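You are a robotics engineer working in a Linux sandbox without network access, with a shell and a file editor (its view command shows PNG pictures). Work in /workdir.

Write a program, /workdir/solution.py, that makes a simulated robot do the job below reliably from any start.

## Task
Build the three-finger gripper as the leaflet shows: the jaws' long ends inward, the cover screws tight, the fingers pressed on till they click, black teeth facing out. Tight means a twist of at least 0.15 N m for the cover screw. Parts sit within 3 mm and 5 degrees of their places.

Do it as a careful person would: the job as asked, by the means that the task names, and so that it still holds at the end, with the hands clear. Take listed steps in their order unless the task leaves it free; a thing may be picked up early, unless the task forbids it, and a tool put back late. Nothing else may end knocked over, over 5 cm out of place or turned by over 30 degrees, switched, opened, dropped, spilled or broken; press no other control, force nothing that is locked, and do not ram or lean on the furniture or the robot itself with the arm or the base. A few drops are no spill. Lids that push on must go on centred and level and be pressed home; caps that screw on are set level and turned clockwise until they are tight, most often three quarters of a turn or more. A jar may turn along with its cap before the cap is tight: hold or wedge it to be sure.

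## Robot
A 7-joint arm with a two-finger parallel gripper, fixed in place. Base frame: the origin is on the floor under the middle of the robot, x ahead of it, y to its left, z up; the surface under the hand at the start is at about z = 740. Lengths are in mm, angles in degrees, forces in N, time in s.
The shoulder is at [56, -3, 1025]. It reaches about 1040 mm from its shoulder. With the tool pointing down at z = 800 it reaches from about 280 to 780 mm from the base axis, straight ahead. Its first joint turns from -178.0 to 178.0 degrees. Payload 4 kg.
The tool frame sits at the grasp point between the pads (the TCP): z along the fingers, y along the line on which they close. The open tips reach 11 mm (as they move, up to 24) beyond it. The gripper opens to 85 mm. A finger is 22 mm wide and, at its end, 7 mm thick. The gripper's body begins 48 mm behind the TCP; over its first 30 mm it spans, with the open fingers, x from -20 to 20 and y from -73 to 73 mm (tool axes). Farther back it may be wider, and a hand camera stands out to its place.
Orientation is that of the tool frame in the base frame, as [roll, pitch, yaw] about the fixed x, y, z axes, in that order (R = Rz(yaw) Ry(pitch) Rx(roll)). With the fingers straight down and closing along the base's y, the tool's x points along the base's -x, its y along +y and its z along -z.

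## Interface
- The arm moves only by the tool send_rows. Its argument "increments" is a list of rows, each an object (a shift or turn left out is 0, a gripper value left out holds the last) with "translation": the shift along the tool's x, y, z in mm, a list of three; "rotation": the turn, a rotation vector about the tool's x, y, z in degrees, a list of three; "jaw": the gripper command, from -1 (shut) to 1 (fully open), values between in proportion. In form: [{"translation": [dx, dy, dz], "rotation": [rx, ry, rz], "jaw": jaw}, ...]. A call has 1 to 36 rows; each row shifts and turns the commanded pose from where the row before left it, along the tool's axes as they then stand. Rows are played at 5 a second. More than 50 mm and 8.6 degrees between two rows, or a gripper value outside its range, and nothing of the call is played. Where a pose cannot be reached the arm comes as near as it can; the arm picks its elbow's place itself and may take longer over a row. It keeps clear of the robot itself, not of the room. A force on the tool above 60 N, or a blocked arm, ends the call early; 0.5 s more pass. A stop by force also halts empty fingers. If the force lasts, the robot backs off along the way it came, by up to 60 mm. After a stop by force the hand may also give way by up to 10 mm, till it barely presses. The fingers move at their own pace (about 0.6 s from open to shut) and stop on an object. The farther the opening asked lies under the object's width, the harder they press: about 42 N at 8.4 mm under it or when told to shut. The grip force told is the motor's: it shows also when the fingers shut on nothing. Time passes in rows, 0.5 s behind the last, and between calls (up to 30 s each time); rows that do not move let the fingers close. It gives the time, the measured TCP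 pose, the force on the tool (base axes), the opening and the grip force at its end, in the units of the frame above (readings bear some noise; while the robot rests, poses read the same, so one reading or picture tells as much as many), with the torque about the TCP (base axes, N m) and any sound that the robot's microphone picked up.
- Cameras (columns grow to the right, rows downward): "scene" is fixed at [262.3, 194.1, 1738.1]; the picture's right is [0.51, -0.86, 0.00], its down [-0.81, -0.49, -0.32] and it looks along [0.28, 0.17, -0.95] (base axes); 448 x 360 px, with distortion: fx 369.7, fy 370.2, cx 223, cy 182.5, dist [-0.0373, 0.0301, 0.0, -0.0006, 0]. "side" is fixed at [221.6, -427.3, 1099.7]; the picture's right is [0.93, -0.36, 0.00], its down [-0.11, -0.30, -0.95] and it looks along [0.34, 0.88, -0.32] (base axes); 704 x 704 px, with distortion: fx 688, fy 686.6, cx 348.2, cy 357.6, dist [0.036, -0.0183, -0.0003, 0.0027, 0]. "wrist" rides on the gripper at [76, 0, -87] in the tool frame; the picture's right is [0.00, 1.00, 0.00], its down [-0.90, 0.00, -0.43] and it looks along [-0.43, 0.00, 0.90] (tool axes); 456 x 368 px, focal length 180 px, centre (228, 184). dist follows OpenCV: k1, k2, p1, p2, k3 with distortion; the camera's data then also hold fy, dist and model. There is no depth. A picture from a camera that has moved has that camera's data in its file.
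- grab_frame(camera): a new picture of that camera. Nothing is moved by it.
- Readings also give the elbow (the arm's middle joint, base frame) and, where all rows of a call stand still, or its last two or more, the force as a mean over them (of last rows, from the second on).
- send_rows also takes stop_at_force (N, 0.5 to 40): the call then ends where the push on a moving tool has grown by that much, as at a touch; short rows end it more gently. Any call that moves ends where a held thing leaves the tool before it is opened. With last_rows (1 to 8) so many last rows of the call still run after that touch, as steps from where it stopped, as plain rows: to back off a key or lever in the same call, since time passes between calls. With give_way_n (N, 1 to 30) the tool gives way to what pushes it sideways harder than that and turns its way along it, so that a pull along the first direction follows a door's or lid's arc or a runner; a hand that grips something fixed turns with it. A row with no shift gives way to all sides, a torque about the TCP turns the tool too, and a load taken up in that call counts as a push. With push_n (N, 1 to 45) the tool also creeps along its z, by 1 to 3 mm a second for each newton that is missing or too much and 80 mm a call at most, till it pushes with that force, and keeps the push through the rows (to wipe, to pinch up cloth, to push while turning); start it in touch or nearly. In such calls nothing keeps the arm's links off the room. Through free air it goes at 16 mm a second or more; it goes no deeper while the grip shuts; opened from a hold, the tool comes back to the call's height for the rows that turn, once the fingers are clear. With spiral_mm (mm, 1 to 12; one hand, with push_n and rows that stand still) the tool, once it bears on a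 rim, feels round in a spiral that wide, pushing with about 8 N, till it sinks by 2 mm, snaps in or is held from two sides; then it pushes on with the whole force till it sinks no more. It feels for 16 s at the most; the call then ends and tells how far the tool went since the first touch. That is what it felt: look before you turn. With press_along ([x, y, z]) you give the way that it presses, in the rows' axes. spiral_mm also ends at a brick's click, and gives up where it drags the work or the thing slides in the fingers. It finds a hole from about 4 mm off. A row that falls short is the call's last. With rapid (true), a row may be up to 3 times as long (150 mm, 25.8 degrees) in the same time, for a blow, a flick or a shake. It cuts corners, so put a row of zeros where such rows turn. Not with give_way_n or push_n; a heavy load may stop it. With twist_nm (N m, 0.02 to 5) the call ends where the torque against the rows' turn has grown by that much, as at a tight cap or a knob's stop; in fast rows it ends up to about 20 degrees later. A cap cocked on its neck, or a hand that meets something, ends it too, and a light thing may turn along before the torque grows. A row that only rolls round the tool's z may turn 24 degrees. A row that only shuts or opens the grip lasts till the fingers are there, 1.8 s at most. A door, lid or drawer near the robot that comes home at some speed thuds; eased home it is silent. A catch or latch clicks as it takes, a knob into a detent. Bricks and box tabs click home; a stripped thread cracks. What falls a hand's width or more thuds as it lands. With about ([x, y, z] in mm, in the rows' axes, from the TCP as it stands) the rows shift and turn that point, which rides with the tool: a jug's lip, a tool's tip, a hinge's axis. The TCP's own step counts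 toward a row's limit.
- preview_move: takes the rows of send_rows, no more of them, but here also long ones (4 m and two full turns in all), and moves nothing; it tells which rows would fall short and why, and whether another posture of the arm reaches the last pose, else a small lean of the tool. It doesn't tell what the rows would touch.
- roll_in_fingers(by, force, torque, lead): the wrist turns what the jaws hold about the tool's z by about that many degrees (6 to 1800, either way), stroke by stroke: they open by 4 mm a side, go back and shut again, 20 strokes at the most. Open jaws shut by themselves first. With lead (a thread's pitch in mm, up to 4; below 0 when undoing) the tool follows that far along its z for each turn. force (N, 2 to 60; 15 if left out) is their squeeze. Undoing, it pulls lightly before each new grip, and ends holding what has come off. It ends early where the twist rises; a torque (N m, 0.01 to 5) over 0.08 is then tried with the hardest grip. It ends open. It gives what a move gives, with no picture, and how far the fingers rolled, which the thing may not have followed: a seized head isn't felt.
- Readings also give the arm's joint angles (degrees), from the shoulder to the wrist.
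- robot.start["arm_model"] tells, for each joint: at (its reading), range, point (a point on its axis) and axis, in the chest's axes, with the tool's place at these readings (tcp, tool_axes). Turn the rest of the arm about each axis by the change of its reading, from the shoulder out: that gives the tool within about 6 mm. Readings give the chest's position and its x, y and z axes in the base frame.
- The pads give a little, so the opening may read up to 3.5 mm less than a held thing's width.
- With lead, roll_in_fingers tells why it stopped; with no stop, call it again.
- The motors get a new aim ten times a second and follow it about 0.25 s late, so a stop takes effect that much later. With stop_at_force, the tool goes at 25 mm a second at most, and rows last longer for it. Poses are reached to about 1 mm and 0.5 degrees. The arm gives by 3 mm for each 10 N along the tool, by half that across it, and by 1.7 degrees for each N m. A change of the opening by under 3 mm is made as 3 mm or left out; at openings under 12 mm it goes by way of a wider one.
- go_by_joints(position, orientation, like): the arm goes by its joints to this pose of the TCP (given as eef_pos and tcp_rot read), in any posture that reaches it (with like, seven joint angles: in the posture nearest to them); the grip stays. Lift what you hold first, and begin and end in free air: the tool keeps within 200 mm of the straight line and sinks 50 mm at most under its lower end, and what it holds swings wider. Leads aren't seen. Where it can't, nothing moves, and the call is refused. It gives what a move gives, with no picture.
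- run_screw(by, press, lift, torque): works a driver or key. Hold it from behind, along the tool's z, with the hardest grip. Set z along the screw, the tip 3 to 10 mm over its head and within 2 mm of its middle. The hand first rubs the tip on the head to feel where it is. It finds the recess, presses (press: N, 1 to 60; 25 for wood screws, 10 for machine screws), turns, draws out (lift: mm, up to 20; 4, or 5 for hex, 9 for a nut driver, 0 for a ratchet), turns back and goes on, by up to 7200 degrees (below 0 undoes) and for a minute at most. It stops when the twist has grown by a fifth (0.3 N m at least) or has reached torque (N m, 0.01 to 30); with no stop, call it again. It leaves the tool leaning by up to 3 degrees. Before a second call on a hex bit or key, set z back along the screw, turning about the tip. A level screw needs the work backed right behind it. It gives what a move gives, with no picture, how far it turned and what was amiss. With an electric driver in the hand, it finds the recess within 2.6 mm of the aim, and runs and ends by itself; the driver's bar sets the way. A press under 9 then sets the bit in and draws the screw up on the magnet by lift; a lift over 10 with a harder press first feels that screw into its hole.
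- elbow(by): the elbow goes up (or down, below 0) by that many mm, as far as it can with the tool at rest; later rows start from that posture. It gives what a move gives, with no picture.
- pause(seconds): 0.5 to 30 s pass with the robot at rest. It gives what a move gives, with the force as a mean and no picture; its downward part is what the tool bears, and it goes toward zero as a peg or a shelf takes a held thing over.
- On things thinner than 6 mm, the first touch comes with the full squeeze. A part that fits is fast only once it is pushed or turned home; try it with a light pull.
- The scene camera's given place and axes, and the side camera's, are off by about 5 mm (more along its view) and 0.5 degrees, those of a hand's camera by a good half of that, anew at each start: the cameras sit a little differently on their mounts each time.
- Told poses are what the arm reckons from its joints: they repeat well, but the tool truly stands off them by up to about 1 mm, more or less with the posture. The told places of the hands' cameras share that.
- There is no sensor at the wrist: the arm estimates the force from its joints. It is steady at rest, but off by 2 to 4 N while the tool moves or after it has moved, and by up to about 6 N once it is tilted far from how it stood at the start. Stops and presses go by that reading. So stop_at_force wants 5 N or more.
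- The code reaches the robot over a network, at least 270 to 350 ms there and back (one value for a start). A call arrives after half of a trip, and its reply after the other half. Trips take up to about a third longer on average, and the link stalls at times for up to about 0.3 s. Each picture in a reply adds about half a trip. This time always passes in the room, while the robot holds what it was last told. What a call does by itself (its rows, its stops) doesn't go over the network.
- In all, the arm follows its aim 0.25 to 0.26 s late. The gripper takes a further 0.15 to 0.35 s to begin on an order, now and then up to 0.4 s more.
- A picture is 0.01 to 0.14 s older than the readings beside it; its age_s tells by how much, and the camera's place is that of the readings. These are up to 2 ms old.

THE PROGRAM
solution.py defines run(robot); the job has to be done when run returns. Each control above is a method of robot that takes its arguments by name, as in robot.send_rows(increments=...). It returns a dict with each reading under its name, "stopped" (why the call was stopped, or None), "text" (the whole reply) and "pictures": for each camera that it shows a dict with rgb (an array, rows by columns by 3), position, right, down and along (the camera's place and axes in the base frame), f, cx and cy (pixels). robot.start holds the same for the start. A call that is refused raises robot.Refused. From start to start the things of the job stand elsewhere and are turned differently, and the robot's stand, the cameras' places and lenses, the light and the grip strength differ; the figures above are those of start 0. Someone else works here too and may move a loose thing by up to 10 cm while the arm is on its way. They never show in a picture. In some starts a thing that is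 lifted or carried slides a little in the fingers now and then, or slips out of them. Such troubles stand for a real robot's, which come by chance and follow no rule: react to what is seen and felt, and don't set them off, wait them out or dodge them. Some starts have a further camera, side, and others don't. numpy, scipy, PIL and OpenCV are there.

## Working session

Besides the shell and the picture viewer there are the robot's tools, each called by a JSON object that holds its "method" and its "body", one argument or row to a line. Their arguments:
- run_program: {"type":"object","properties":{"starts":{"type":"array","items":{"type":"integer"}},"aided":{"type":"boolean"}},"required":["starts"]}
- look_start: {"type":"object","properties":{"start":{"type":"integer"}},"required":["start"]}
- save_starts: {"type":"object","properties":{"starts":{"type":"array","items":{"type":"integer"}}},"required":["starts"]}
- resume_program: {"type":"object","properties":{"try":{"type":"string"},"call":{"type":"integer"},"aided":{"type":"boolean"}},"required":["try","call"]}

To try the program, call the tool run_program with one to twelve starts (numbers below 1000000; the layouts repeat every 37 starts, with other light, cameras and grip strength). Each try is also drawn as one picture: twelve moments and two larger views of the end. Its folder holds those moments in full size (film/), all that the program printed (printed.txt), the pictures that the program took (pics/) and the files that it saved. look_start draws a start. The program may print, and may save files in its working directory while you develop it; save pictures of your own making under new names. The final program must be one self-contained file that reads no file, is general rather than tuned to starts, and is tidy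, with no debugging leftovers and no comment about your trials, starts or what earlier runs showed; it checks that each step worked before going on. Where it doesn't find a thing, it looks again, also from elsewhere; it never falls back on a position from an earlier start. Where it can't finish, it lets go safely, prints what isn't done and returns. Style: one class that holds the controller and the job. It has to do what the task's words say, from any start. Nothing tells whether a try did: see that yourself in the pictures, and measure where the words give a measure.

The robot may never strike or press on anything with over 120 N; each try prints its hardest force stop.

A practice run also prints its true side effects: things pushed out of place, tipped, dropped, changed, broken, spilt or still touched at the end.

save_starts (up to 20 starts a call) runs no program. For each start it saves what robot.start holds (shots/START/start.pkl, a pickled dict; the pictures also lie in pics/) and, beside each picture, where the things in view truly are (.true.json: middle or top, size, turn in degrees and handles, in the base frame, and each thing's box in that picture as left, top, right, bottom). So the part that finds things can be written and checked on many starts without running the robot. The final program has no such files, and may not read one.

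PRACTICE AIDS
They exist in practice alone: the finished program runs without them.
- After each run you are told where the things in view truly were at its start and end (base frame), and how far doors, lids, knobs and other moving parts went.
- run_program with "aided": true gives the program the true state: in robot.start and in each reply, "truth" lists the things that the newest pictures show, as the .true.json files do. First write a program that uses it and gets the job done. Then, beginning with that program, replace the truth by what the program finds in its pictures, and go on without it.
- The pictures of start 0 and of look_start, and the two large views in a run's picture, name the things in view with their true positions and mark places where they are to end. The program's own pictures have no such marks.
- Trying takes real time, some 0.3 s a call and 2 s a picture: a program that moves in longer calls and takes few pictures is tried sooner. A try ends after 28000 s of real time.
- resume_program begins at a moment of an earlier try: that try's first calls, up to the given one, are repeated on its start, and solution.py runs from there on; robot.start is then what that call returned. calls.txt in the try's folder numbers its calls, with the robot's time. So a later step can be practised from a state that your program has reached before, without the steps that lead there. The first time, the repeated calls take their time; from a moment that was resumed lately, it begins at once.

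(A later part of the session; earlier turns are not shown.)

```bash
cd /workdir && cat src/40_vision* src/50_finding*
```

```text
# ---------------------------------------------------------------- pictures

def make_view(picture, tool, opening, mount):
    """A picture of the hand's camera; mount is how the camera sits against its told place."""
    axes = Rotation.from_matrix(np.array([picture['right'], picture['down'], picture['along']]).T).as_matrix()
    told = pose(picture['position'], axes)
    image = cv2.GaussianBlur(np.asarray(picture['rgb'], np.float32), (0, 0), 0.5)
    return Record(told=told, frame=told @ mount, focal=picture['f'], image=image, size=image.shape[:2],
                  centre=np.array([picture['cx'], picture['cy']]) - 0.5, colours=colour_shares(image),
                  hand=Record(shape=fingers_shape(round(opening), round(opening)), frame=tool))


def to_pixels(view, local):
    return local[..., :2] / np.maximum(local[..., 2:], 1.0) * view.focal + view.centre


def project(view, points):
    return to_pixels(view, apply(inverse(view.frame), points))


def on_level(view, pixels, height):
    """Where the rays through pixels meet a level plane; far away for those that never do."""
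    flat = (np.asarray(pixels, float) - view.centre) / view.focal
    rays = np.concatenate([flat, np.ones_like(flat[..., :1])], -1) @ view.frame[:3, :3].T
    return view.frame[:3, 3] + rays * (height - view.frame[2, 3]) / np.minimum(rays[..., 2:], -1e-3)


def inside(view, pixels, border=0):
    return ((pixels >= border) & (pixels <= np.array(view.size[::-1]) - 1 - border)).all(-1)


def paint(mask, view, shape, frame, origin=(0, 0)):
    """Fills a shape's silhouette into a mask whose corner lies at a pixel of the view."""
    local = inverse(view.frame) @ frame
    for piece in shape.solids:
        corners = apply(local, piece.corners)
        if corners[:, 2].min() > 5:
            outline = np.round((to_pixels(view, corners) - origin) * 8).astype(np.int32)
            cv2.fillConvexPoly(mask, cv2.convexHull(outline), 1, shift=3)
    return mask


def covered(view, bodies, grow):
    mask = np.zeros(view.size, np.uint8)
    for body in bodies:
        paint(mask, view, body.shape, body.frame)
    return cv2.dilate(mask, np.ones((2 * grow + 1,) * 2, np.uint8)) > 0


def seen_edges(view, shape, frame, blockers):
    eye = view.frame[:3, 3]
    points, directions = contour(shape, apply(inverse(frame), eye))
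    placed = apply(frame, points)
    keep = np.flatnonzero(inside(view, project(view, placed), 3))
    for body in (Record(shape=shape, frame=frame), view.hand, *blockers):
        keep = keep[np.isinf(first_hit(placed[keep], eye, body.shape, body.frame, 1.0 if body is view.hand else -0.15))]
    return points[keep], directions[keep]


def nearest_edges(view, pixels, normals, reach):
    """How far along each normal the likeliest edge of the picture lies, and its contrast."""
    steps = np.arange(-reach - 1, reach + 1.01, 0.5)
    tangents = normals[:, ::-1] * (1, -1)
    profile = 0
    for along in (-1, 0, 1):
        grid = ((pixels + along * tangents)[:, None] + steps[:, None] * normals[:, None]).astype(np.float32)
        profile = profile + cv2.remap(view.image, grid, None, cv2.INTER_CUBIC, borderMode=cv2.BORDER_REPLICATE) / 3
    slope = np.linalg.norm(profile[:, 2:] - profile[:, :-2], axis=2) / np.sqrt(3)
    before, middle, after = slope[:, :-2], slope[:, 1:-1], slope[:, 2:]
    steps = steps[2:-2]
    merit = np.where((middle >= before) & (middle > after), np.minimum(middle, 25), 0)
    merit = merit * np.exp(-0.5 * (steps / (0.6 * reach)) ** 2)
    best = np.arange(len(pixels)), merit.argmax(1)
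    bend = np.minimum(before[best] - 2 * middle[best] + after[best], -1e-6)
    offset = steps[best[1]] + np.clip(0.25 * (before[best] - after[best]) / bend, -0.5, 0.5)
    return offset, np.where(merit[best] > 0, middle[best], 0)


def fit_edges(shape, views, place, spread, reaches=(4, 2.5, 1.5, 1.5), blockers=()):
    """Lays a shape's edges on those of the pictures.

    place(values, index) is the shape's pose as seen through views[index].frame, and spread is how far each value
    is expected from zero. Gives the values, the share of the edges that was found and their number.
    """
    spread = np.asarray(spread, float)
    values = np.zeros(len(spread))
    for round_number, reach in enumerate(reaches):
        if round_number % 2 == 0:
            edges = [seen_edges(view, shape, place(values, index), blockers) for index, view in enumerate(views)]
        slopes, offsets, weights, lengths = [], [], [], []
        for index, (view, (points, directions)) in enumerate(zip(views, edges)):
            if not len(points):
                continue
            pixels = project(view, apply(place(values, index), points))
            tangents = project(view, apply(place(values, index), points + directions * shape.spacing)) - pixels
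            normals = unit(tangents)[:, ::-1] * (1, -1)
            offset, contrast = nearest_edges(view, pixels, normals, reach)
            slopes.append(np.array([((project(view, apply(place(values + nudge, index), points)) - pixels) * normals).sum(1)
                                    for nudge in 0.01 * np.eye(len(values))]).T / 0.01)
            offsets.append(offset)
            weights.append(np.clip((contrast - 2) / 10, 0, 1))
            lengths.append(np.minimum(np.linalg.norm(tangents, axis=1), 2) / 2)
        if not slopes:
            return Record(values=values, support=0.0, length=0.0)
        slope, offset, weight, length = (np.concatenate(column) for column in (slopes, offsets, weights, lengths))
        step = np.zeros(len(values))
        for _ in range(6):
            miss = offset - slope @ step
            trust = weight * length / (1 + (miss / (0.25 * reach)) ** 2)
            step = np.linalg.solve(slope.T @ (slope * trust[:, None]) + np.diag(spread ** -2.0),
                                   slope.T @ (trust * offset) - values / spread ** 2)
        values = values + step
    support = (weight * length * np.exp(-(miss / 0.7) ** 2)).sum() / length.sum()
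    return Record(values=values, support=float(support), length=float(2 * length.sum()))


def moved(frame, values):
    """A pose shifted by values[:3] and turned about its own origin by values[3:], in base axes."""
    return pose(frame[:3, 3] + values[:3], turn(values[3:]) @ frame[:3, :3])


def calibrate(shape, frame, views, blockers=()):
    """The camera's true seat on the hand, and a shape's pose, from views of it from several sides."""
    def seat(values):
        return pose(values[:3], values[3:6])

    def place(values, index):
        slack = values[12 + 6 * index:18 + 6 * index]
        view = views[index]
        return view.frame @ inverse(moved(view.told @ seat(values), slack)) @ moved(frame, values[6:12])

    spread = [4, 4, 4, 0.4, 0.4, 0.4] + [10, 10, 0.1, 0.1, 0.1, 5] + [0.4, 0.4, 0.4, 0.06, 0.06, 0.06] * len(views)
    found = fit_edges(shape, views, place, spread, (9, 7, 5, 3, 2, 1.5, 1.5), blockers)
    return seat(found.values), moved(frame, found.values[6:12]), found.support
# ---------------------------------------------------------------- finding things

# Against the bench's wood, in logarithms: red over green, blue over green and brightness; then their spreads.
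COLOURS = {
    'wood': ((0, 0, -0.05), (0.02, 0.04, 0.22)),
    'steel': ((-0.12, 0.2, -0.1), (0.05, 0.09, 0.35)),
    'black': ((-0.1, 0.2, -1.3), (0.12, 0.17, 0.4)),
    'blue': ((-0.5, 0.65, -0.4), (0.14, 0.15, 0.35)),
    'teal': ((-0.4, 0.3, -0.55), (0.1, 0.06, 0.3)),
    'orange': ((0.3, -0.3, -0.3), (0.1, 0.15, 0.3)),
    'gold': ((0.03, -0.33, -0.1), (0.07, 0.16, 0.35)),
}
SURE = 0.63
MAP_REACH, MAP_CELL = 700, 5
CLUTTER_SLOPE = 2.5


def tones_of(image):
    red, green, blue = np.log(image + 8).transpose(2, 0, 1)
    return np.stack([red - green, blue - green, (red + green + blue) / 3], -1)


def colour_shares(image):
    """For each colour, how likely each pixel is to show it."""
    tones = tones_of(image)
    warm = tones[(tones[..., 2] > 4.4) & (tones[..., 1] < -0.1) & (np.abs(tones[..., 0] - 0.12) < 0.16)]
    tones = tones - (np.median(warm, 0) if len(warm) > 500 else (0.12, -0.25, 5.2))
    odds = {name: np.exp(-0.5 * (((tones - middle) / spread) ** 2).sum(-1)) / np.prod(spread) + 1e-30
            for name, (middle, spread) in COLOURS.items()}
    odds['gold'] += odds['steel'] * (image.max(-1) > 235) * (tones[..., 1] < 0.15)
    total = sum(odds.values())
    return {name: (value / total).astype(np.float32) for name, value in odds.items()}


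def make_thing(kind, frame, score=1.0, away=np.inf, level=True):
    """A thing in the world; away: how poor the view of it was, as a distance;
    level: whether it rests on something level."""
    return Record(kind=kind, shape=kind.shape, frame=frame, score=score, away=away, level=level)


def middle_of(thing):
    return apply(thing.frame, thing.shape.centre)


def without(things, *unwanted):
    return [thing for thing in things if not any(thing is other for other in unwanted)]


def gap_between(first, second):
    return float(np.linalg.norm((middle_of(first) - middle_of(second))[:2]))


def likeness(kind, view):
    return view.colours[kind.colours[0]] + 0.75 * sum(view.colours[name] for name in kind.colours[1:])


def evidence(kind, view, known):
    """Per pixel: whether it is open to view, whether it looks like the kind, and whether it is not bare wood."""
    free = (~covered(view, [view.hand, *known], 1)).astype(np.float32)
    return free, free * likeness(kind, view), free * (1 - view.colours['wood'])


def window(picture, corner, size):
    """A cut from a picture, with zeros beyond its border."""
    return cv2.warpAffine(picture, np.float32([[1, 0, -corner[0]], [0, 1, -corner[1]]]), tuple(map(int, size)))


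def match_silhouette(view, shape, frame, maps, slack=0):
    """Slides a shape's silhouette by some pixels: the best match, the share in view there, and the pose."""
    pixels = project(view, apply(frame, shape.corners))
    corner = np.floor(pixels.min(0)).astype(int) - 5
    size = np.ceil(pixels.max(0)).astype(int) + 6 - corner
    if size.max() > 2 * max(view.size):
        return 0.0, 0.0, frame
    body = paint(np.zeros(size[::-1], np.uint8), view, shape, frame, corner).astype(np.float32)
    band = cv2.dilate(body, np.ones((9, 9))) - cv2.dilate(body, np.ones((3, 3)))
    scores = cv2.matchTemplate(window(maps[1], corner - slack, size + 2 * slack), body - 0.5 * band, cv2.TM_CCORR)
    shift = np.array(cv2.minMaxLoc(scores)[3]) - slack
    free, alike, other = ((window(picture, corner + shift, size) * mask).sum()
                          for picture, mask in zip(maps, (body, body, band)))
    area, middle = max(body.sum(), 1), apply(frame, shape.centre)
    target = on_level(view, project(view, middle) + shift, middle[2])
    return alike / (0.8 * free + 0.2 * area + other), free / area, shifted(frame, target - middle)


def settle(kind, view, frame, maps, blockers):
    """Refines the place of a thing that rests on something level, and rates it by edges and silhouette."""
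    def place(values, _):
        return moved(frame, np.array([*values[:2], 0, 0, 0, values[2]]))

    away = np.linalg.norm(frame[:3, 3] - view.frame[:3, 3])
    first = np.clip(kind.shape.radius * view.focal / away / 6, 2.5, 7)
    fit = fit_edges(kind.shape, [view], place, (4, 4, 8), (first, 0.7 * first, 1.8, 1.5), blockers)
    match, in_view, _ = match_silhouette(view, kind.shape, place(fit.values, 0), maps)
    steepness = (view.frame[2, 3] - TABLE) / away
    thing = make_thing(kind, place(fit.values, 0), (match + fit.support) / 2, away / steepness / max(in_view, 0.1) ** 2)
    thing.match, thing.in_view = match, in_view
    return thing


def best_at(kind, view, pixel, slack, maps, blockers):
    """The likeliest pose of a kind round a blob of its colour."""
    guesses = []
    for rest in kind.rests:
        foot = on_level(view, pixel, TABLE + apply(rest, kind.shape.centre)[2]) * (1, 1, 0) + (0, 0, TABLE)
        for angle in range(0, (kind.period or 1) if abs(rest[2, 2]) > 0.99 else 360, 15):
            guesses.append(match_silhouette(view, kind.shape, pose(foot) @ spin(angle) @ rest, maps, slack))
    guesses.sort(key=lambda guess: -guess[0])
    good = [frame for match, in_view, frame in guesses[:8] if match > max(0.4, guesses[0][0] - 0.12) and in_view > 0.5]
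    return max((settle(kind, view, frame, maps, blockers) for frame in good), key=lambda thing: thing.score, default=None)


def candidates(kind, view, known, wanted):
    """Fits of a kind to those blobs of its colour that are of a fitting size and have wood round them."""
    maps = evidence(kind, view, known)
    seeds = (view.colours[kind.colours[0]] * maps[0] > 0.4).astype(np.uint8)
    _, labels, boxes, middles = cv2.connectedComponentsWithStats(cv2.morphologyEx(seeds, cv2.MORPH_OPEN, np.ones((2, 2))))
    wood = maps[0] * view.colours['wood']
    for number, (box, pixel) in enumerate(zip(boxes[1:], middles[1:]), 1):
        point = on_level(view, pixel, TABLE + 10)
        size = kind.shape.radius * view.focal / apply(inverse(view.frame), point)[2]
        if not max(0.08 * size ** 2, 8) < box[4] < 9 * size ** 2 or not wanted(point, kind):
            continue
        blob = (labels == number).astype(np.uint8)
        rim = cv2.dilate(blob, np.ones((11, 11))) > cv2.dilate(blob, np.ones((5, 5)))
        if wood[rim].mean() > 0.25 and inside(view, np.array([box[:2], box[:2] + box[2:4]]), 2).all():
            thing = best_at(kind, view, pixel, int(max(box[2] / 2, box[3] / 2, 0.6 * size)), maps, known)
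            if thing and thing.score > 0.5 and thing.in_view > 0.7:
                yield thing


def overlap(first, second):
    points = apply(inverse(first.frame) @ second.frame, second.shape.points)
    return gap_between(first, second) < 12 or distance(first.shape, points).min() < -4


def find(kinds, view, known, wanted):
    """Things of these kinds on the bench, apart from the known ones, where wanted(point, kind) holds."""
    found = []
    fresh = [thing for kind in kinds for thing in candidates(kind, view, known, wanted)]
    for thing in sorted(fresh, key=lambda thing: -thing.score):
        if not any(overlap(other, thing) for other in found):
            found.append(thing)

    def beside(point, kind):
        return wanted(point, kind) and any(np.linalg.norm(point - middle_of(thing)) < thing.shape.radius + 45
                                           for thing in found)

    return found + find(kinds, view, [*known, *found], beside) if found else []


def map_bench(views, things, housing):
    """On a grid in the housing's frame: the distance from the bare bench's border, and from what stands behind."""
    steps = np.arange(-MAP_REACH, MAP_REACH + 1, MAP_CELL, dtype=float)
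    x, y = np.meshgrid(steps, steps)
    points = apply(housing.frame, np.stack([x, y, 0 * x], -1))
    bare = np.zeros(x.shape, np.uint8)
    for view in views:
        wood = ((view.colours['wood'] > 0.5) & ~covered(view, [view.hand], 2)).astype(np.uint8)
        bare |= cv2.remap(cv2.erode(wood, np.ones((3, 3))), project(view, points).astype(np.float32), None,
                          cv2.INTER_NEAREST)
    bench = Record(back=inverse(housing.frame), bare=bare, front=x < 0)
    add_to_map(bench, things)
    return bench


def add_to_map(bench, things):
    """Counts the places that known things cover as bench."""
    def signed(mask):
        return MAP_CELL * (ndimage.distance_transform_edt(mask) - ndimage.distance_transform_edt(~mask))

    for thing in things:
        cells = (apply(bench.back @ thing.frame, thing.shape.corners)[:, :2] + MAP_REACH) / MAP_CELL
        cv2.fillConvexPoly(bench.bare, cv2.convexHull(cells.round().astype(np.int32)), 1)
    bare = cv2.morphologyEx(bench.bare, cv2.MORPH_CLOSE, np.ones((9, 9)))
    labels = ndimage.label(cv2.morphologyEx(bare, cv2.MORPH_OPEN, np.ones((9, 9))))[0]
    bare = ndimage.binary_fill_holes(labels == labels[len(labels) // 2, len(labels) // 2])
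    bench.border, bench.clutter = signed(bare), signed(bare | bench.front)


def on_map(bench, grid, points):
    cells = (apply(bench.back, points)[..., :2] + MAP_REACH) / MAP_CELL
    cells = np.clip(cells.round().astype(int), 0, len(grid) - 1)
    return grid[cells[..., 1], cells[..., 0]]


def clutter_height(bench, points):
    """A bound on the height of what stands behind the parts, such as the leaflet, under these points."""
    return TABLE + np.minimum(CLUTTER_SLOPE * (8 - on_map(bench, bench.clutter, points)), 290)
```

```bash
cd /workdir && cat src/55_strays* src/60_planning*
```

```text
# ---------------------------------------------------------------- finding a part that fell on or against something

CELL = 3.0
PLAIN, DIM = 0.5, 0.37


def unexpected(kind, view, known, bench):
    """Per pixel: how far off the known world is, and whether it looks like the kind and unlike the rest of its face.

    The distance is zero where a pixel tells nothing: on the hand, beyond the bench, on a part of the kind's colour.
    """
    eye = view.frame[:3, 3]
    ends = on_level(view, np.indices(view.size)[::-1].reshape(2, -1).T, TABLE)
    depth, faces = np.linalg.norm(ends - eye, axis=1), np.zeros(len(ends), int)
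    telling, foreign = on_map(bench, bench.border, ends) > 10, np.zeros(len(ends), bool)
    for number, body in enumerate(known, 1):
        run = first_hit(eye, ends, body.shape, body.frame, 0)
        met = np.flatnonzero(run < depth)
        points = eye + run[met, None] * unit(ends[met] - eye)
        level = distance(body.shape, apply(inverse(body.frame), points + 3 * Z_AXIS)) > 1
        depth[met], faces[met] = run[met], 100 * number + 2 * ((points[:, 2] - TABLE + 2) // 8) + level
        foreign[met] = kind.colours[0] not in body.kind.colours
        telling[met] = foreign[met] | (not body.kind.seats)
    telling &= ~covered(view, [view.hand], 2).ravel()
    tones, strange = tones_of(view.image).reshape(-1, 3), (telling & foreign).astype(np.float32)
    for face in np.unique(faces[telling & ~foreign]):
        mask = telling & (faces == face)
        strange[mask] = 1 - np.exp(-0.5 * (((tones[mask] - np.median(tones[mask], 0)) / (0.1, 0.12, 0.3)) ** 2).sum(1))
    sign = strange.reshape(view.size) * likeness(kind, view) * (1 - view.colours['wood'])
    return (depth * telling).reshape(view.size), cv2.morphologyEx(sign, cv2.MORPH_OPEN, np.ones((3, 3)))


def gather(kind, views, known, bench, near, reach):
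    """On a grid round a place: how strongly the views that see each cell say that the part is there."""
    maps = [unexpected(kind, view, known, bench) for view in views]
    corner, size = np.array([near[0] - reach, near[1] - reach, TABLE - CELL]), (int(2 * reach / CELL) + 1,) * 2 + (48,)
    points = corner + CELL * np.indices(size).reshape(3, -1).T
    total, count = 0, 1.0
    for view, (depth, sign) in zip(views, maps):
        pixels = project(view, points)
        column, row = np.clip(pixels.round().astype(int), 0, np.array(view.size[::-1]) - 1).T
        seen = inside(view, pixels) & (np.linalg.norm(points - view.frame[:3, 3], axis=1) < depth[row, column])
        total, count = total + seen * sign[row, column], count + seen
    field = total / count * (on_map(bench, bench.border, points) > -10)
    return Record(kind=kind, views=views, known=known, maps=maps, corner=corner, field=field.reshape(size))


def traces(clues):
    """The places that may be a part's middle, the likeliest first."""
    radius = clues.kind.shape.radius
    smooth = ndimage.gaussian_filter(clues.field, 0.3 * radius / CELL, mode='constant')
    peaks = np.argwhere((smooth == ndimage.maximum_filter(smooth, int(2 * radius / CELL))) & (smooth > 0.12))
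    return [clues.corner + CELL * cell for cell in sorted(peaks, key=lambda cell: -smooth[tuple(cell)])]


def orientations(kind):
    """A part's ways of lying level, and a spread of all other ways."""
    rests = [(spin(angle) @ rest)[:3, :3] for rest in kind.rests for angle in range(0, 360, 15)]
    spread = [turn((0, 0, side)) @ turn((0, tilt, 0)) @ turn((0, 0, angle - side))
              for tilt in range(15, 180, 15) for side in np.linspace(0, 360, int(24 * np.sin(np.radians(tilt))), False)
              for angle in range(0, kind.period or 1, 20)]
    return rests, spread


def best_filling(clues, rotation, near):
    """The pose near a point that puts the most of a turned part where the clues are strong."""
    shape = clues.kind.shape
    middles = near + (np.indices((7, 7, 7)).reshape(3, -1).T - 3) * shape.radius / 7
    cells = (middles[:, None] + (shape.filling - shape.centre) @ rotation.T - clues.corner) / CELL + 0.5
    scores = clues.field.take(np.ravel_multi_index(cells.astype(int).T, clues.field.shape, 'clip')).mean(0)
    return pose(middles[scores.argmax()], rotation) @ pose(-shape.centre)


def plainest(kind, frame):
    """Of a round part's like poses, the one that leans about its y axis; the ring is the same either way up."""
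    if kind is RING and frame[2, 2] < 0:
        frame = frame @ pose(2 * kind.shape.centre, (180, 0, 0))
    return frame if kind.period else frame @ spin(heading(-frame[2]))


def fit_leaning(clues, frame):
    """Refines a part's pose in all six ways, and rates it by its edges and by whether it rests on something."""
    def place(values, _):
        return moved(frame @ pose(shape.centre), values) @ pose(-shape.centre)

    kind, shape = clues.kind, clues.kind.shape
    fit = fit_edges(shape, clues.views, place, (3, 3, 3, 10, 10, 10), (5, 4, 3, 2, 1.5, 1.5), clues.known)
    found = place(fit.values, 0)
    gap = min(apply(found, shape.points)[:, 2].min() - TABLE, *(clearance(shape, found, body) for body in clues.known))
    doubt = 0.3 if gap >= AMPLE else 0.03 * max(0, abs(gap) - 1.5)
    thing = make_thing(kind, plainest(kind, found), fit.support - doubt, level=False)
    thing.support = fit.support
    return thing


def fit_stray(clues, near):
    """The likeliest pose of a part near a point, whatever it rests on and however it leans."""
    def match(frame):
        fits = np.array([match_silhouette(view, shape, frame, maps)[:2] for view, maps in zip(clues.views, layers)])
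        return fits[:, 0] @ fits[:, 1] / max(fits[:, 1].sum(), 0.5)

    def refine(frame):
        thing = fit_leaning(clues, frame)
        thing.score += (match(thing.frame) - thing.support) / 2
        return thing

    kind, shape, layers = clues.kind, clues.kind.shape, []
    for view, (depth, sign) in zip(clues.views, clues.maps):
        free = (depth > np.linalg.norm(near - view.frame[:3, 3]) - 0.3 * shape.radius).astype(np.float32)
        layers.append((free, free * sign, free * sign))
    starts, found, axes = [], [], slice(0 if kind.period else 2, 3)
    rests, spread = (sorted((best_filling(clues, rotation, near) for rotation in rotations), key=match, reverse=True)
                     for rotations in orientations(kind))
    for frames, count in ((rests, 8), (spread, 16), (spread, 40), (spread, 80)):
        for frame in frames:
            if len(starts) < count and all(np.abs(frame - other)[:3, axes].max() > 0.3 for other in starts):
                starts.append(frame)
        found += map(refine, starts[len(found):])
        best = max(found, key=lambda thing: thing.score)
        if frames is spread and not 0.27 < best.score < 0.55:
            break
    return max(best, refine(best.frame), key=lambda thing: thing.score)
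# ---------------------------------------------------------------- planning

AMPLE = 5.0


def nearest(shape, points):
    """The least distance of points from a shape, as far as it is under the ample clearance."""
    near = points[((points > shape.low - AMPLE) & (points < shape.high + AMPLE)).all(-1)]
    return min(AMPLE, distance(shape, near).min()) if len(near) else AMPLE


def clearance(shape, frame, body, lifts=(0,)):
    """The least distance between a body and a shape that is raised by each of the lifts."""
    middle = apply(inverse(frame), middle_of(body))
    if np.linalg.norm(middle - np.clip(middle, shape.low, shape.high)) > body.shape.radius + max(lifts) + AMPLE:
        return AMPLE
    up = np.multiply.outer(lifts, Z_AXIS)[:, None]
    return min(nearest(body.shape, apply(inverse(body.frame), apply(frame, shape.points) + up)),
               nearest(shape, apply(inverse(frame), apply(body.frame, body.shape.points) - up)))


def room(tool, width, opening, bodies, bench, lifts):
    """The hand's least clearance with its fingers open, but their tips as long as at a width."""
    least = AMPLE
    longer = tool @ pose((0, 0, tip_length(width) - tip_length(opening)))
    for shape, frame in ((fingers_shape(opening, opening), longer), (WRIST, tool)):
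        points = apply(raised(frame, min(lifts)), np.vstack([shape.corners, shape.points[::3]]))
        least = min(least, points[:, 2].min() - TABLE, (points[:, 2] - clutter_height(bench, points)).min() / CLUTTER_SLOPE)
        for body in bodies:
            least = min(least, clearance(shape, frame, body, lifts)) if least > 0 else least
    return least


def best_opening(tool, width, bodies, bench):
    """The opening that leaves the most room on the way down to a pose, and a price for the lack of room."""
    best = (np.inf, None)
    for gap in (6, 4, 2.5):
        opening = round(width + 2 * gap)
        if best[0] > (max(0, AMPLE - gap) / 2) ** 2 and room(tool, width, opening, bodies, bench, (0,)) > 0.8:
            least = room(tool, width, opening, bodies, bench, (2, 15, 35, 60))
            price = ((AMPLE - least) / 2) ** 2 if least > 0.5 else np.inf
            best = min(best, (price, opening), key=lambda option: option[0])
    return best


def look_alikes(kind, frame):
    """The poses in which a part looks as it does in this one."""
    return [frame @ spin(angle) for angle in range(0, 360, kind.period or 15)]


def hand_axes(kind, hold):
    """The tool's axes in a part's frame, for all the sides from which a pinch can be made."""
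    all_round = [apply(spin(angle), Y_AXIS) for angle in range(0, kind.period or 1, 15)]
    for closing in (all_round if hold.axis is None else [hold.axis, -hold.axis]):
        for angle in range(0, 360, 10):
            approach = turn(closing * angle) @ (X_AXIS if closing[2] else Z_AXIS)
            yield np.array([np.cross(closing, approach), closing, approach]).T


def postures(goals, hand, easy_lean, present=None):
    """Those poses of a part at which the arm can hold it with this hand, priced and sorted."""
    options = []
    for price, frame in goals:
        tool = frame @ hand
        lean = np.degrees(np.arccos(np.clip(-tool[2, 2], -1, 1)))
        roll = np.degrees(np.arcsin(min(abs(tool[2, 1]), 1)))
        if roll < 1.3 * easy_lean and lean < 2.25 * easy_lean:
            price += max(strain(tool), strain(raised(tool, 80))) + (lean / easy_lean) ** 2 + min((roll / 8.6) ** 2, roll / 5)
            if present is not None:
                price += np.linalg.norm((polar(tool) - polar(present)) / (60, 500, np.inf, 200, 100, np.inf))
            options.append((price, frame))
    return sorted((option for option in options if option[0] < 16), key=lambda option: option[0])


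def pad_contact(shape, hand, width):
    """The smaller of the two areas in which the pads meet a part; none if the hand meets it elsewhere."""
    part = Record(shape=shape, frame=np.eye(4))
    if clearance(fingers_shape(width + 2, width + 2), hand, part) < 0.3:
        return 0
    grid = np.stack(np.meshgrid(np.arange(-10, 11.0), (1 - width / 2, width / 2 - 1),
                                tip_length(width) - np.arange(0.5, 30)), -1)
    return (distance(shape, apply(hand, grid)) < 0).sum((1, 2)).min()


def best_end(options, hand, hold, shape, bodies, bench, limit):
    """The cheapest of some postures once the room for the hand is reckoned in."""
    best = Record(price=limit, frame=None)
    for price, frame in options:
        if price >= best.price:
            break
        extra, opening = best_opening(frame @ hand, hold.width, [*bodies, Record(shape=shape, frame=frame)], bench)
        if price + extra < best.price:
            best = Record(price=price + extra, frame=frame, opening=opening)
    return best


def plan_move(thing, goals, easy_lean, bodies, bench, present):
    """The cheapest way to take a thing and put it at one of the priced goals, or None."""
    kind, ways, best = thing.kind, [], None
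    for hold in kind.pinches:
        for axes in hand_axes(kind, hold):
            pivot = pose(hold.point, axes)
            middle = pivot @ pose((0, 0, -tip_length(hold.width)))
            starts = [(0.3 * abs(roll), frame @ pivot @ pose(rotation=(roll, 0, 0)) @ inverse(pivot))
                      for frame in look_alikes(kind, thing.frame) for roll in ((0,) if hold.axis is None else (0, 9, -9))]
            picks = postures(starts, middle, 32, present)
            places = picks and postures(goals, middle, easy_lean)
            for rank, depth in enumerate(hold.depths if places else ()):
                for slide in (0, 4, -4, 8, -8):
                    ways.append((hold.cost + 0.2 * rank + 0.1 * abs(slide) + picks[0][0] + places[0][0],
                                 hold, middle @ pose((slide, 0, depth)), picks, places))
    for bound, hold, hand, picks, places in sorted(ways, key=lambda way: way[0]):
        spare = (best.price if best else 32) - bound
        if spare < 0.3:
            break
        area = pad_contact(kind.shape, hand, hold.width)
        spare -= 25 / area if area > 15 else np.inf
        pick = best_end(picks, hand, hold, kind.shape, bodies, bench, picks[0][0] + spare)
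        if pick.frame is not None:
            spare -= pick.price - picks[0][0]
            place = best_end(places, hand, hold, kind.shape, bodies, bench, places[0][0] + spare)
            if place.frame is not None:
                price = bound + 25 / area + pick.price - picks[0][0] + place.price - places[0][0]
                best = Record(price=price, thing=thing, hold=hold, grip=inverse(hand), pick=pick.frame @ hand,
                              opening=pick.opening, goal=place.frame, release=place.opening)
    return best


def present_rests(thing, tilt=180):
    """The poses in which a thing now lies, at the origin; righted until it leans by this tilt at most."""
    down = -thing.frame[2, :3]
    angle = min(tilt, np.degrees(np.arccos(np.clip(-down[2], -1, 1))))
    rest = rest_pose(thing.shape, turn(unit(np.cross(UPRIGHT, down + 1e-6 * X_AXIS)) * angle) @ UPRIGHT)
    return [rest] if thing.kind.period or angle < 1 else [rest, rest @ spin(180)]


def tipping_angle(thing):
    """How far a thing may lean, the way it does now, and still fall back onto its base."""
    shape, side = thing.shape, unit(1e-6 * X_AXIS[:2] - thing.frame[2, :2])
    base = shape.corners[shape.corners[:, 2] < 0.1] - shape.mass
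    return np.degrees(np.arctan2((base[:, :2] @ side).max(), shape.mass[2]))


def standing_goals(thing, spot):
    """Poses at a spot, or a little over it, from which a thing comes to stand upright."""
    ways = ((0, 0, 0), (10, 0, 2), (22, 0, 5), (35, 0, 6), (48, 0, 6.5), (66, 0, 7))
    return [(price, raised(pose(spot), height) @ spin(angle) @ rest)
            for tilt, height, price in ways if tilt < tipping_angle(thing) - 4.5
            for rest in present_rests(thing, tilt) for angle in range(0, 360, 15)]


def lying_goals(thing, spot):
    """Poses at a spot across the arm's reach, where the hand can lean: on its side, or else as it lies now."""
    return [(price + abs(angle - 90) / 10, pose(spot) @ spin(heading(spot) + side * angle - heading(rest[:3, 2])) @ rest)
            for tilt, price in ((120, 0), (180, 9)) for rest in present_rests(thing, tilt)
            for side in (1, -1) for angle in (75, 90, 105)]


def stood_up(kind, frame):
    """The pose on the bench of a part that is let go in this one and falls onto its base."""
    foot = frame @ inverse(rest_pose(kind.shape, -frame[2, :3]))
    return raised(foot, TABLE - foot[2, 3]) @ kind.rests[0]


def upright_over(thing, opening, depth, spot=(0, 0), twists=range(-90, 91, 30)):
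    """The easiest upright pose with the finger tips this far under a spot on an upright thing's top."""
    tips = apply(thing.frame, (*spot, thing.shape.high[2] - depth + tip_length(opening)))
    return min((tool_pose(tips, heading(tips) + twist) for twist in twists), key=strain)


def plan_drag(thing, bodies, bench):
    """A pose with the shut finger tips on top of a part, and the way to draw it into the open."""
    def space(way):
        points = middle_of(thing) + np.outer((5, 12, 25), way)
        return np.min([distance(body.shape, apply(inverse(body.frame), points)) for body in bodies], 0).sum()

    corners = apply(thing.frame, thing.shape.corners)
    top = corners[corners[:, 2] > corners[:, 2].max() - 0.5].mean(0) + tip_length(0) * Z_AXIS
    for way in sorted((apply(spin(angle), X_AXIS) for angle in range(0, 360, 30)), key=space, reverse=True)[:5]:
        for back in (7, 0, -6, -11):
            for tool in sorted((tool_pose(top - back * way, heading(way) + side) for side in range(0, 360, 90)), key=strain):
                if strain(tool) < 10 and all(room(shifted(tool, step * way), 0, 0, bodies, bench, (-1, 15, 40)) > 0.3
                                             for step in (0, 15, 30)):
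                    return tool, 30 * way
    raise RuntimeError(f'there is no way to take the {thing.kind.name}')


def free_spot(near, bodies, bench):
    """A bare place on the bench within easy reach."""
    spots = np.array([apply(spin(azimuth), (radius, 0, TABLE))
                      for azimuth in range(-180, 180, 3) for radius in range(450, 651, 25)])
    space = on_map(bench, bench.border, spots) + 20
    for body in bodies:
        points = apply(body.frame, body.shape.points[::10])
        gaps = np.linalg.norm(spots[:, None, :2] - points[:, :2], axis=2) - 0.6 * (points[:, 2] - TABLE)
        space = np.minimum(space, gaps.min(1))
    merit = np.minimum(space, 110) - 0.06 * np.linalg.norm(spots - near, axis=1)
    return spots[(merit - 0.12 * np.abs(np.hypot(*spots[:, :2].T) - 560)).argmax()]


def clear_heights(tools, points, bodies, bench):
    """For each pose, the least height of the tool at which these points of it pass over everything."""
    pieces = [apply(body.frame, piece.corners) for body in bodies for piece in body.shape.solids]
    middles = np.array([(corners.min(0) + corners.max(0))[:2] / 2 for corners in pieces]).reshape(-1, 2)
    radii = np.array([np.linalg.norm(corners[:, :2] - middle, axis=1).max() for corners, middle in zip(pieces, middles)])
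    tops = np.array([corners[:, 2].max() for corners in pieces])
    heights = []
    for tool in tools:
        placed = apply(tool, points)
        over = np.linalg.norm(placed[:, None, :2] - middles, axis=2) < radii + 20
        floor = np.where(over, tops + 15, 0).max(1, initial=TABLE + 42)
        if bench:
            floor = np.maximum(floor, clutter_height(bench, placed))
        heights.append(tool[2, 3] + (floor - placed[:, 2]).max())
    return np.array(heights)


def route(start, end):
    """Poses from start to end, by way of an easy one where the straight way strains the arm."""
    middle = (polar(start) + polar(end)) / 2
    easy = from_polar(middle[0], np.clip(middle[1], 480, 620), *middle[2:4])
    routes = [path(start, end, 25), path(start, easy, 25) + path(easy, end, 25)]
    return min(routes, key=lambda poses: max(strain(raised(step, 40)) for step in poses) + len(poses) / 10
               + 5 * any(map(wrist_straight, poses)))
```

```bash
cd /workdir && sed -n 1,330p src/70_job.py
```

```text
# ---------------------------------------------------------------- the controller and the job

# Looks at a point: the camera's distance, the hand's twist and its lean.
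WIDE_LOOKS = [(270, -135, 0), (270, -45, 0), (270, 45, 0), (270, 135, 0)]
CLOSE_LOOKS = [(200, 135, 0), (200, 45, 0), (190, 0, 25), (200, -45, 0), (200, -135, 0)]


class GripperBuilder:
    """Moves the arm, keeps track of the parts and builds the gripper. A step that goes wrong raises RuntimeError."""

    def __init__(self, robot):
        self.robot = robot
        self.mount = np.eye(4)
        self.housing = self.rack = self.bench = self.held = self.lost = self.last_place = None
        self.fixed, self.perched, self.loose, self.seated, self.unsettled, self.tight = [], [], [], [], [], []
        self.squeeze, self.clicks, self.moves = WIDEST, 0, 0
        self.note(robot.start)
        self.camera = inverse(self.tool) @ make_view(robot.start['pictures']['wrist'], self.tool, WIDEST, self.mount).told

    # ------------------------------------------------------------ moving

    def note(self, reply):
        """Takes in the readings of a reply, and gives why the call was stopped, if it was."""
        self.reply, self.opening = reply, reply['grip_width']
        self.tool = pose(reply['eef_pos'], Rotation.from_euler('xyz', reply['tcp_rot'], degrees=True).as_matrix())
        self.clicks += any(sound in str(reply.get('heard')) for sound in ('snap', 'click'))
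        if self.held and self.opening < self.squeeze + 2:
            self.held, self.lost, self.last_place = None, self.held.kind, self.tool[:3, 3]
            raise RuntimeError('the part slipped out of the fingers')
        return reply.get('stopped')

    def send(self, rows, **options):
        for first in range(0, len(rows), 36):
            stopped = self.note(self.robot.send_rows(increments=rows[first:first + 36], **options))
            if stopped:
                return stopped
        return None

    def move(self, goal, stride, **options):
        return self.send(rows_through(self.tool, path(self.tool, goal, stride)) + [{}], **options)

    def set_opening(self, width):
        if abs(width - self.squeeze) > 0.5:
            self.squeeze = width
            self.send([{'jaw': float(np.clip(2 * width / WIDEST - 1, -1, 1))}, {}])

    def bodies(self):
        return [*self.fixed, *self.perched, *self.seated, *self.loose]

    def clear_heights(self, tools):
        hand = fingers_shape(round(self.opening), round(self.opening))
        points = [hand.corners, hand.points[::8], WRIST.points[::4]]
        if self.held:
            points.append(apply(self.held.grip, np.vstack([self.held.shape.corners, self.held.shape.points[::8]])))
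        return clear_heights(tools, np.vstack(points), self.bodies(), self.bench)

    def above(self, tool, least=45):
        return raised(tool, max(least, self.clear_heights([tool])[0] - tool[2, 3]))

    def swing_to(self, tool):
        """Goes by the joints, if the arm can, to a pose high over the bench with the elbow on top."""
        angles = Rotation.from_matrix(tool[:3, :3]).as_euler('xyz', degrees=True)
        try:
            self.note(self.robot.go_by_joints(position=tool[:3, 3].tolist(), orientation=angles.tolist(),
                                              like=joints_for(tool).tolist()))
        except self.robot.Refused:
            pass

    def unwind(self):
        """Brings an arm that has got into another posture back into the usual one."""
        azimuth, _, height, twist, _, _ = polar(self.tool)
        self.move(raised(self.tool, max(0, TABLE + 200 - height)), 20)
        self.move(from_polar(azimuth, *OVERVIEW[:2], twist), 25)
        if self.tool[2, 3] > TABLE + 190:
            self.swing_to(from_polar(azimuth, *OVERVIEW))

    def travel(self, goal):
        """Goes over everything in the way to a pose in free air."""
        for attempt in range(3):
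            if attempt == 2 or (self.reply['joint angles'][5] < 0 and not wrist_straight(self.tool)):
                self.unwind()
            poses = [self.tool, *route(self.tool, goal)]
            steps = np.arange(len(poses))
            heights = (self.clear_heights(poses) - 20 * np.maximum(np.abs(steps[:, None] - steps) - 1, 0)).max(1)
            poses = [raised(step, max(0, height - step[2, 3])) for step, height in zip(poses, heights)]
            poses = [*path(self.tool, poses[0], 15), *poses[1:]]
            poses += path(poses[-1], goal, 20)
            stopped = self.send(rows_through(self.tool, poses) + [{}])
            if stopped and 'force' in stopped:
                raise RuntimeError('the arm met something on its way')
            if abs(wrap(self.reply['joint angles'][2], 180)) > 25:
                self.note(self.robot.elbow(by=300))
            miss = inverse(self.tool) @ goal
            flipped = self.reply['joint angles'][5] < 0 and not wrist_straight(goal) and not attempt
            if np.linalg.norm(miss[:3, 3]) < 6 and np.linalg.norm(turn_vector(miss)) < 3 and not flipped:
                return
        raise RuntimeError('the arm does not reach a pose')

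    def lower(self, goal, force=8):
        """Goes straight down to a pose in ever shorter steps, each from the measured pose; false if it is stopped."""
        for height, stride in ((14, 8), (4, 4), (0, 1.5)):
            if self.tool[2, 3] > goal[2, 3] + height + 1 or not height:
                if self.move(raised(goal, height), stride, stop_at_force=force + stride):
                    return False
        return True

    def rise(self):
        self.move(self.above(self.tool, 25), 15)

    def touch(self, tool, opening, force=6):
        """Lowers the finger tips onto something that they should meet at a pose; gives how much higher they meet it."""
        self.set_opening(opening)
        self.travel(self.above(tool, 20))
        self.lower(raised(tool, 3), 6)
        self.move(raised(tool, -3 - force / 3), 1, stop_at_force=force)
        return self.tool[2, 3] - tool[2, 3]

    def viewpoint(self, point, away, twist, lean=12):
        """A pose within reach from which the camera looks at a point from this far."""
        options = []
        for share in (1, 0.6, 0.3, 0):
            for more in (0, 12, 24, -12):
                tool = tool_pose((0, 0, 0), heading(point) + share * twist, lean + more)
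                tool = self.above(shifted(tool, point - apply(tool @ self.camera, (0, 0, away))), 0)
                options.append((strain(tool) + 2 * (1 - share) + abs(more) / 24, tool))
        return min(options, key=lambda option: option[0])[1]

    # ------------------------------------------------------------ seeing

    def look(self):
        self.send([{}])
        return make_view(self.robot.grab_frame(camera='wrist')['pictures']['wrist'], self.tool, self.opening, self.mount)

    def look_from(self, tool):
        self.travel(tool)
        return self.look()

    def wanting(self, kind):
        return kind.count - sum(thing.kind is kind for thing in self.seated)

    def at_hand(self, kind):
        return [thing for thing in [*self.loose, *self.perched] if thing.kind is kind]

    def observe(self, view, reach=340):
        """Brings the loose parts within some reach of the camera up to date, and gives those that it shows."""
        def wanted(point, kind):
            return (np.linalg.norm(point - view.frame[:3, 3]) < reach
                    and on_map(self.bench, self.bench.border, point) > -kind.shape.radius)

        def match(thing):
            return match_silhouette(view, thing.shape, thing.frame, evidence(thing.kind, view, known), 2)[:2]

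        def beats(thing, other):
            better = thing.score - other.score + 0.1 > (thing.away - other.away) / 1500
            return (better and (thing.kind is other.kind or thing.score > SURE)) or match(other)[0] < thing.match - 0.2

        known = [*self.fixed, *self.seated, *self.perched]
        kinds = [kind for kind in ORDER if self.wanting(kind) > sum(thing.kind is kind for thing in self.perched)]
        for thing in self.loose:
            alike, in_view = match(thing)
            if thing.kind not in kinds or (wanted(middle_of(thing), thing.kind) and in_view > 0.7 and alike < 0.25):
                self.loose = without(self.loose, thing)
        shown = []
        for thing in find(kinds, view, known, wanted):
            rivals = [other for other in self.loose if overlap(other, thing) or (
                other.kind is thing.kind and np.isinf(other.away) and gap_between(other, thing) < thing.shape.radius + 15)]
            if all(beats(thing, other) for other in rivals):
                self.loose = without(self.loose, *rivals) + [thing]
                shown += [thing] * bool(thing.score > SURE and self.stands_free(thing))
        add_to_map(self.bench, shown)
        for thing in self.perched:
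            if np.linalg.norm(middle_of(thing) - view.frame[:3, 3]) < 260:
                fit = self.refit(thing, view, (1.5, 1.5, 0.1, 0.1))
                if fit.support > 0.4 and fit.length > 30:
                    thing.frame, thing.away = fit.frame, 0
                    shown.append(thing)
        return shown

    def stands_free(self, thing):
        return all(clearance(thing.shape, thing.frame, body) > 0.5 for body in without(self.bodies(), thing))

    def forget(self, *things):
        self.loose, self.perched = without(self.loose, *things), without(self.perched, *things)

    def free_seats(self, kind):
        taken = [thing.frame for thing in self.seated if thing.kind is kind]
        return [seat for seat in (self.housing.frame @ seat for seat in kind.seats)
                if all(np.linalg.norm((frame - seat)[:2, 3]) > 15 for frame in taken)]

    def refit(self, thing, view, spread):
        """Fits a thing's shift and its turn about the upright to a picture, with all the others in the way."""
        def place(values, _):
            return moved(thing.frame, np.array([*values[:3], 0, 0, values[3]]))

        blockers = without(self.bodies(), thing)
        if self.held:
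            blockers.append(Record(shape=self.held.shape, frame=self.tool @ self.held.grip))
        fit = fit_edges(thing.shape, [view], place, spread, (3.5, 2.5, 1.5, 1.5), blockers)
        fit.frame = place(fit.values, 0)
        return fit

    def find_housing(self):
        scene = self.robot.start['pictures']['scene']
        eye, along = np.array(scene['position']), np.array(scene['along'])
        ahead = heading(eye + along * (TABLE - eye[2]) / along[2])
        self.swing_to(from_polar(ahead, *OVERVIEW))
        for offset in (0, 20, -20, -45, 45, 70, -70):
            view = self.look_from(from_polar(ahead + offset, *OVERVIEW))
            found = find([HOUSING], view, [], lambda point, _: np.hypot(*point[:2]) < 900)
            if found and found[0].score > 0.58:
                return found[0]
        raise RuntimeError('the housing is not to be seen')

    def survey(self):
        """Finds the housing, learns on it how the camera sits, and then finds the rack, the parts and the bare bench."""
        housing = self.find_housing()
        self.fixed = [housing]
        top = apply(housing.frame, (0, 0, 60))
        views = [self.look_from(self.viewpoint(top, *way))
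                 for way in ((190, -100, 0), (230, -35, 25), (185, 35, -10), (195, 100, 15))]
        self.mount, housing.frame, support = max((calibrate(HOUSING.shape, housing.frame @ spin(angle), views)
                                                  for angle in range(0, 360, 90)), key=lambda result: result[2])
        if support < 0.45:
            raise RuntimeError('the housing does not look as it should')
        for view in views:
            view.frame = view.told @ self.mount
        views += [self.look_from(from_polar(heading(top) + offset, *OVERVIEW)) for offset in (-50, -25, 0, 25, 50)]
        self.housing, self.rack = housing, self.find_rack(views, housing)
        self.fixed = [housing, make_thing(FITTINGS, housing.frame), self.rack]
        self.perched = [make_thing(SCREW, self.rack.frame @ slot) for slot in RACK_SLOTS]
        self.bench = map_bench(views, self.fixed, housing)
        for view in views:
            self.observe(view, 650)

    @staticmethod
    def find_rack(views, housing):
        fits = []
        for view in views[4:]:
            for rack in find([RACK], view, [housing], lambda point, _: np.linalg.norm(point - housing.frame[:3, 3]) < 450):
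                def place(values, _):
                    return moved(rack.frame, np.array([*values[:2], 0, 0, 0, values[2]]))

                fit = fit_edges(RACK.shape, views, place, (3, 3, 2), blockers=[housing])
                fits.append((fit.support, make_thing(RACK, place(fit.values, 0))))
        if not fits:
            raise RuntimeError('the rack with the screws is not to be seen')
        return max(fits, key=lambda fit: fit[0])[1]

    def examine(self, kind, point, known):
        """The likeliest pose of a part near a point, however it lies, from looks from all round."""
        self.set_opening(WIDEST)
        views = [self.look_from(self.viewpoint(point, *way)) for way in CLOSE_LOOKS]
        clues = gather(kind, views, known, self.bench, point, 45 + kind.shape.radius)
        jams = [self.housing.frame @ jam for jam in kind.jams]
        fits = [fit_stray(clues, near) for near in traces(clues)[:2]]
        fits += [fit_leaning(clues, jam) for jam in jams if np.linalg.norm(jam[:3, 3] - point) < 70]
        return max([make_thing(kind, pose(point), 0), *fits], key=lambda thing: thing.score)

    def accept(self, thing):
        """Keeps track of a part that was examined; it may have fallen into a seat."""
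        kind = thing.kind
        self.forget(*(other for other in self.at_hand(kind) if overlap(other, thing)))
        for seat in self.free_seats(kind):
            miss = inverse(seat) @ thing.frame
            if (np.hypot(*miss[:2, 3]) < 2.5 and abs(miss[2, 3]) < kind.slack + 1 and miss[2, 2] > 0.99
                    and abs(wrap(heading(miss[:3, 0]), kind.period or 1)) < 8):
                self.seated.append(make_thing(kind, seat))
                self.unsettled += self.seated[-1:] * (kind is FINGER)
                return
        self.perched.append(thing)

    def recheck(self, thing):
        """Drops what is believed of a part, and looks at its place anew."""
        self.forget(thing, *(other for other in self.at_hand(thing.kind) if gap_between(other, thing) < 16),
                    *(other for other in self.loose if overlap(other, thing)))
        self.lost, self.last_place = thing.kind, middle_of(thing)
        thing = self.examine(thing.kind, self.last_place, self.bodies())
        if thing.score > DIM:
            self.lost = None
            self.accept(thing)

    def search(self, kind):
        """Looks for one more part round the place where it was last, all over the bench, and on the housing and rack."""
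        def is_new(thing):
            return thing.kind is kind and all(gap_between(thing, other) > 15 for other in before)

        def known():
            return without(self.bodies(), *filter(is_new, self.loose))

        def shows_it(view):
            shown = self.observe(view, 650)
            return any(map(is_new, shown)) or sum(thing.kind is kind for thing in shown) >= self.wanting(kind)

        def finds_it(point):
            examined.append(self.examine(kind, point, known()))
            return examined[-1].score > PLAIN

        def look_round(near):
            views = []
            for way in WIDE_LOOKS:
                views.append(self.look_from(self.viewpoint(near, *way)))
                if shows_it(views[-1]):
                    return True
            return any(map(finds_it, traces(gather(kind, views, known(), self.bench, near, 150))[:3]))

        self.set_opening(WIDEST)
        self.lost, before, examined = None, self.at_hand(kind), []
        housing, rack = (apply(body.frame, (0, 0, 30)) for body in (self.housing, self.rack))
        last = housing if self.last_place is None else np.array([*self.last_place[:2], housing[2]])
        last = housing if np.linalg.norm(last - housing) < 120 else last
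        sweep = (from_polar(heading(housing) + offset, *OVERVIEW) for offset in range(-60, 61, 20))
        found = (look_round(last) or any(shows_it(self.look_from(tool)) for tool in sweep)
                 or any(look_round(place) for place in (housing, rack) if place is not last)
                 or finds_it(housing + 50 * Z_AXIS))
        best = max(examined, key=lambda thing: thing.score, default=None)
        if best and best.score > (PLAIN if found else DIM):
            self.accept(best)
        elif not found:
            raise RuntimeError(f'a {kind.name} is nowhere to be seen')

    # ------------------------------------------------------------ taking and putting down

    def plan_for(self, thing):
        """Straight to a seat if that can be done; else upright onto a bare spot; else there as it lies."""
        kind, bodies = thing.kind, without(self.bodies(), thing)
        seats = [(0, raised(frame, kind.drop)) for seat in self.free_seats(kind) for frame in look_alikes(kind, seat)]
        spot = free_spot(middle_of(thing), bodies, self.bench)
        ready = thing.level and kind is next(filter(self.wanting, ORDER))
        stages = [('seated', seats * ready, 8.5, 0), ('standing', standing_goals(thing, spot), 32, 5 + self.moves),
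                  ('lying', lying_goals(thing, spot), 32, 16 + 8 * self.moves)]
```

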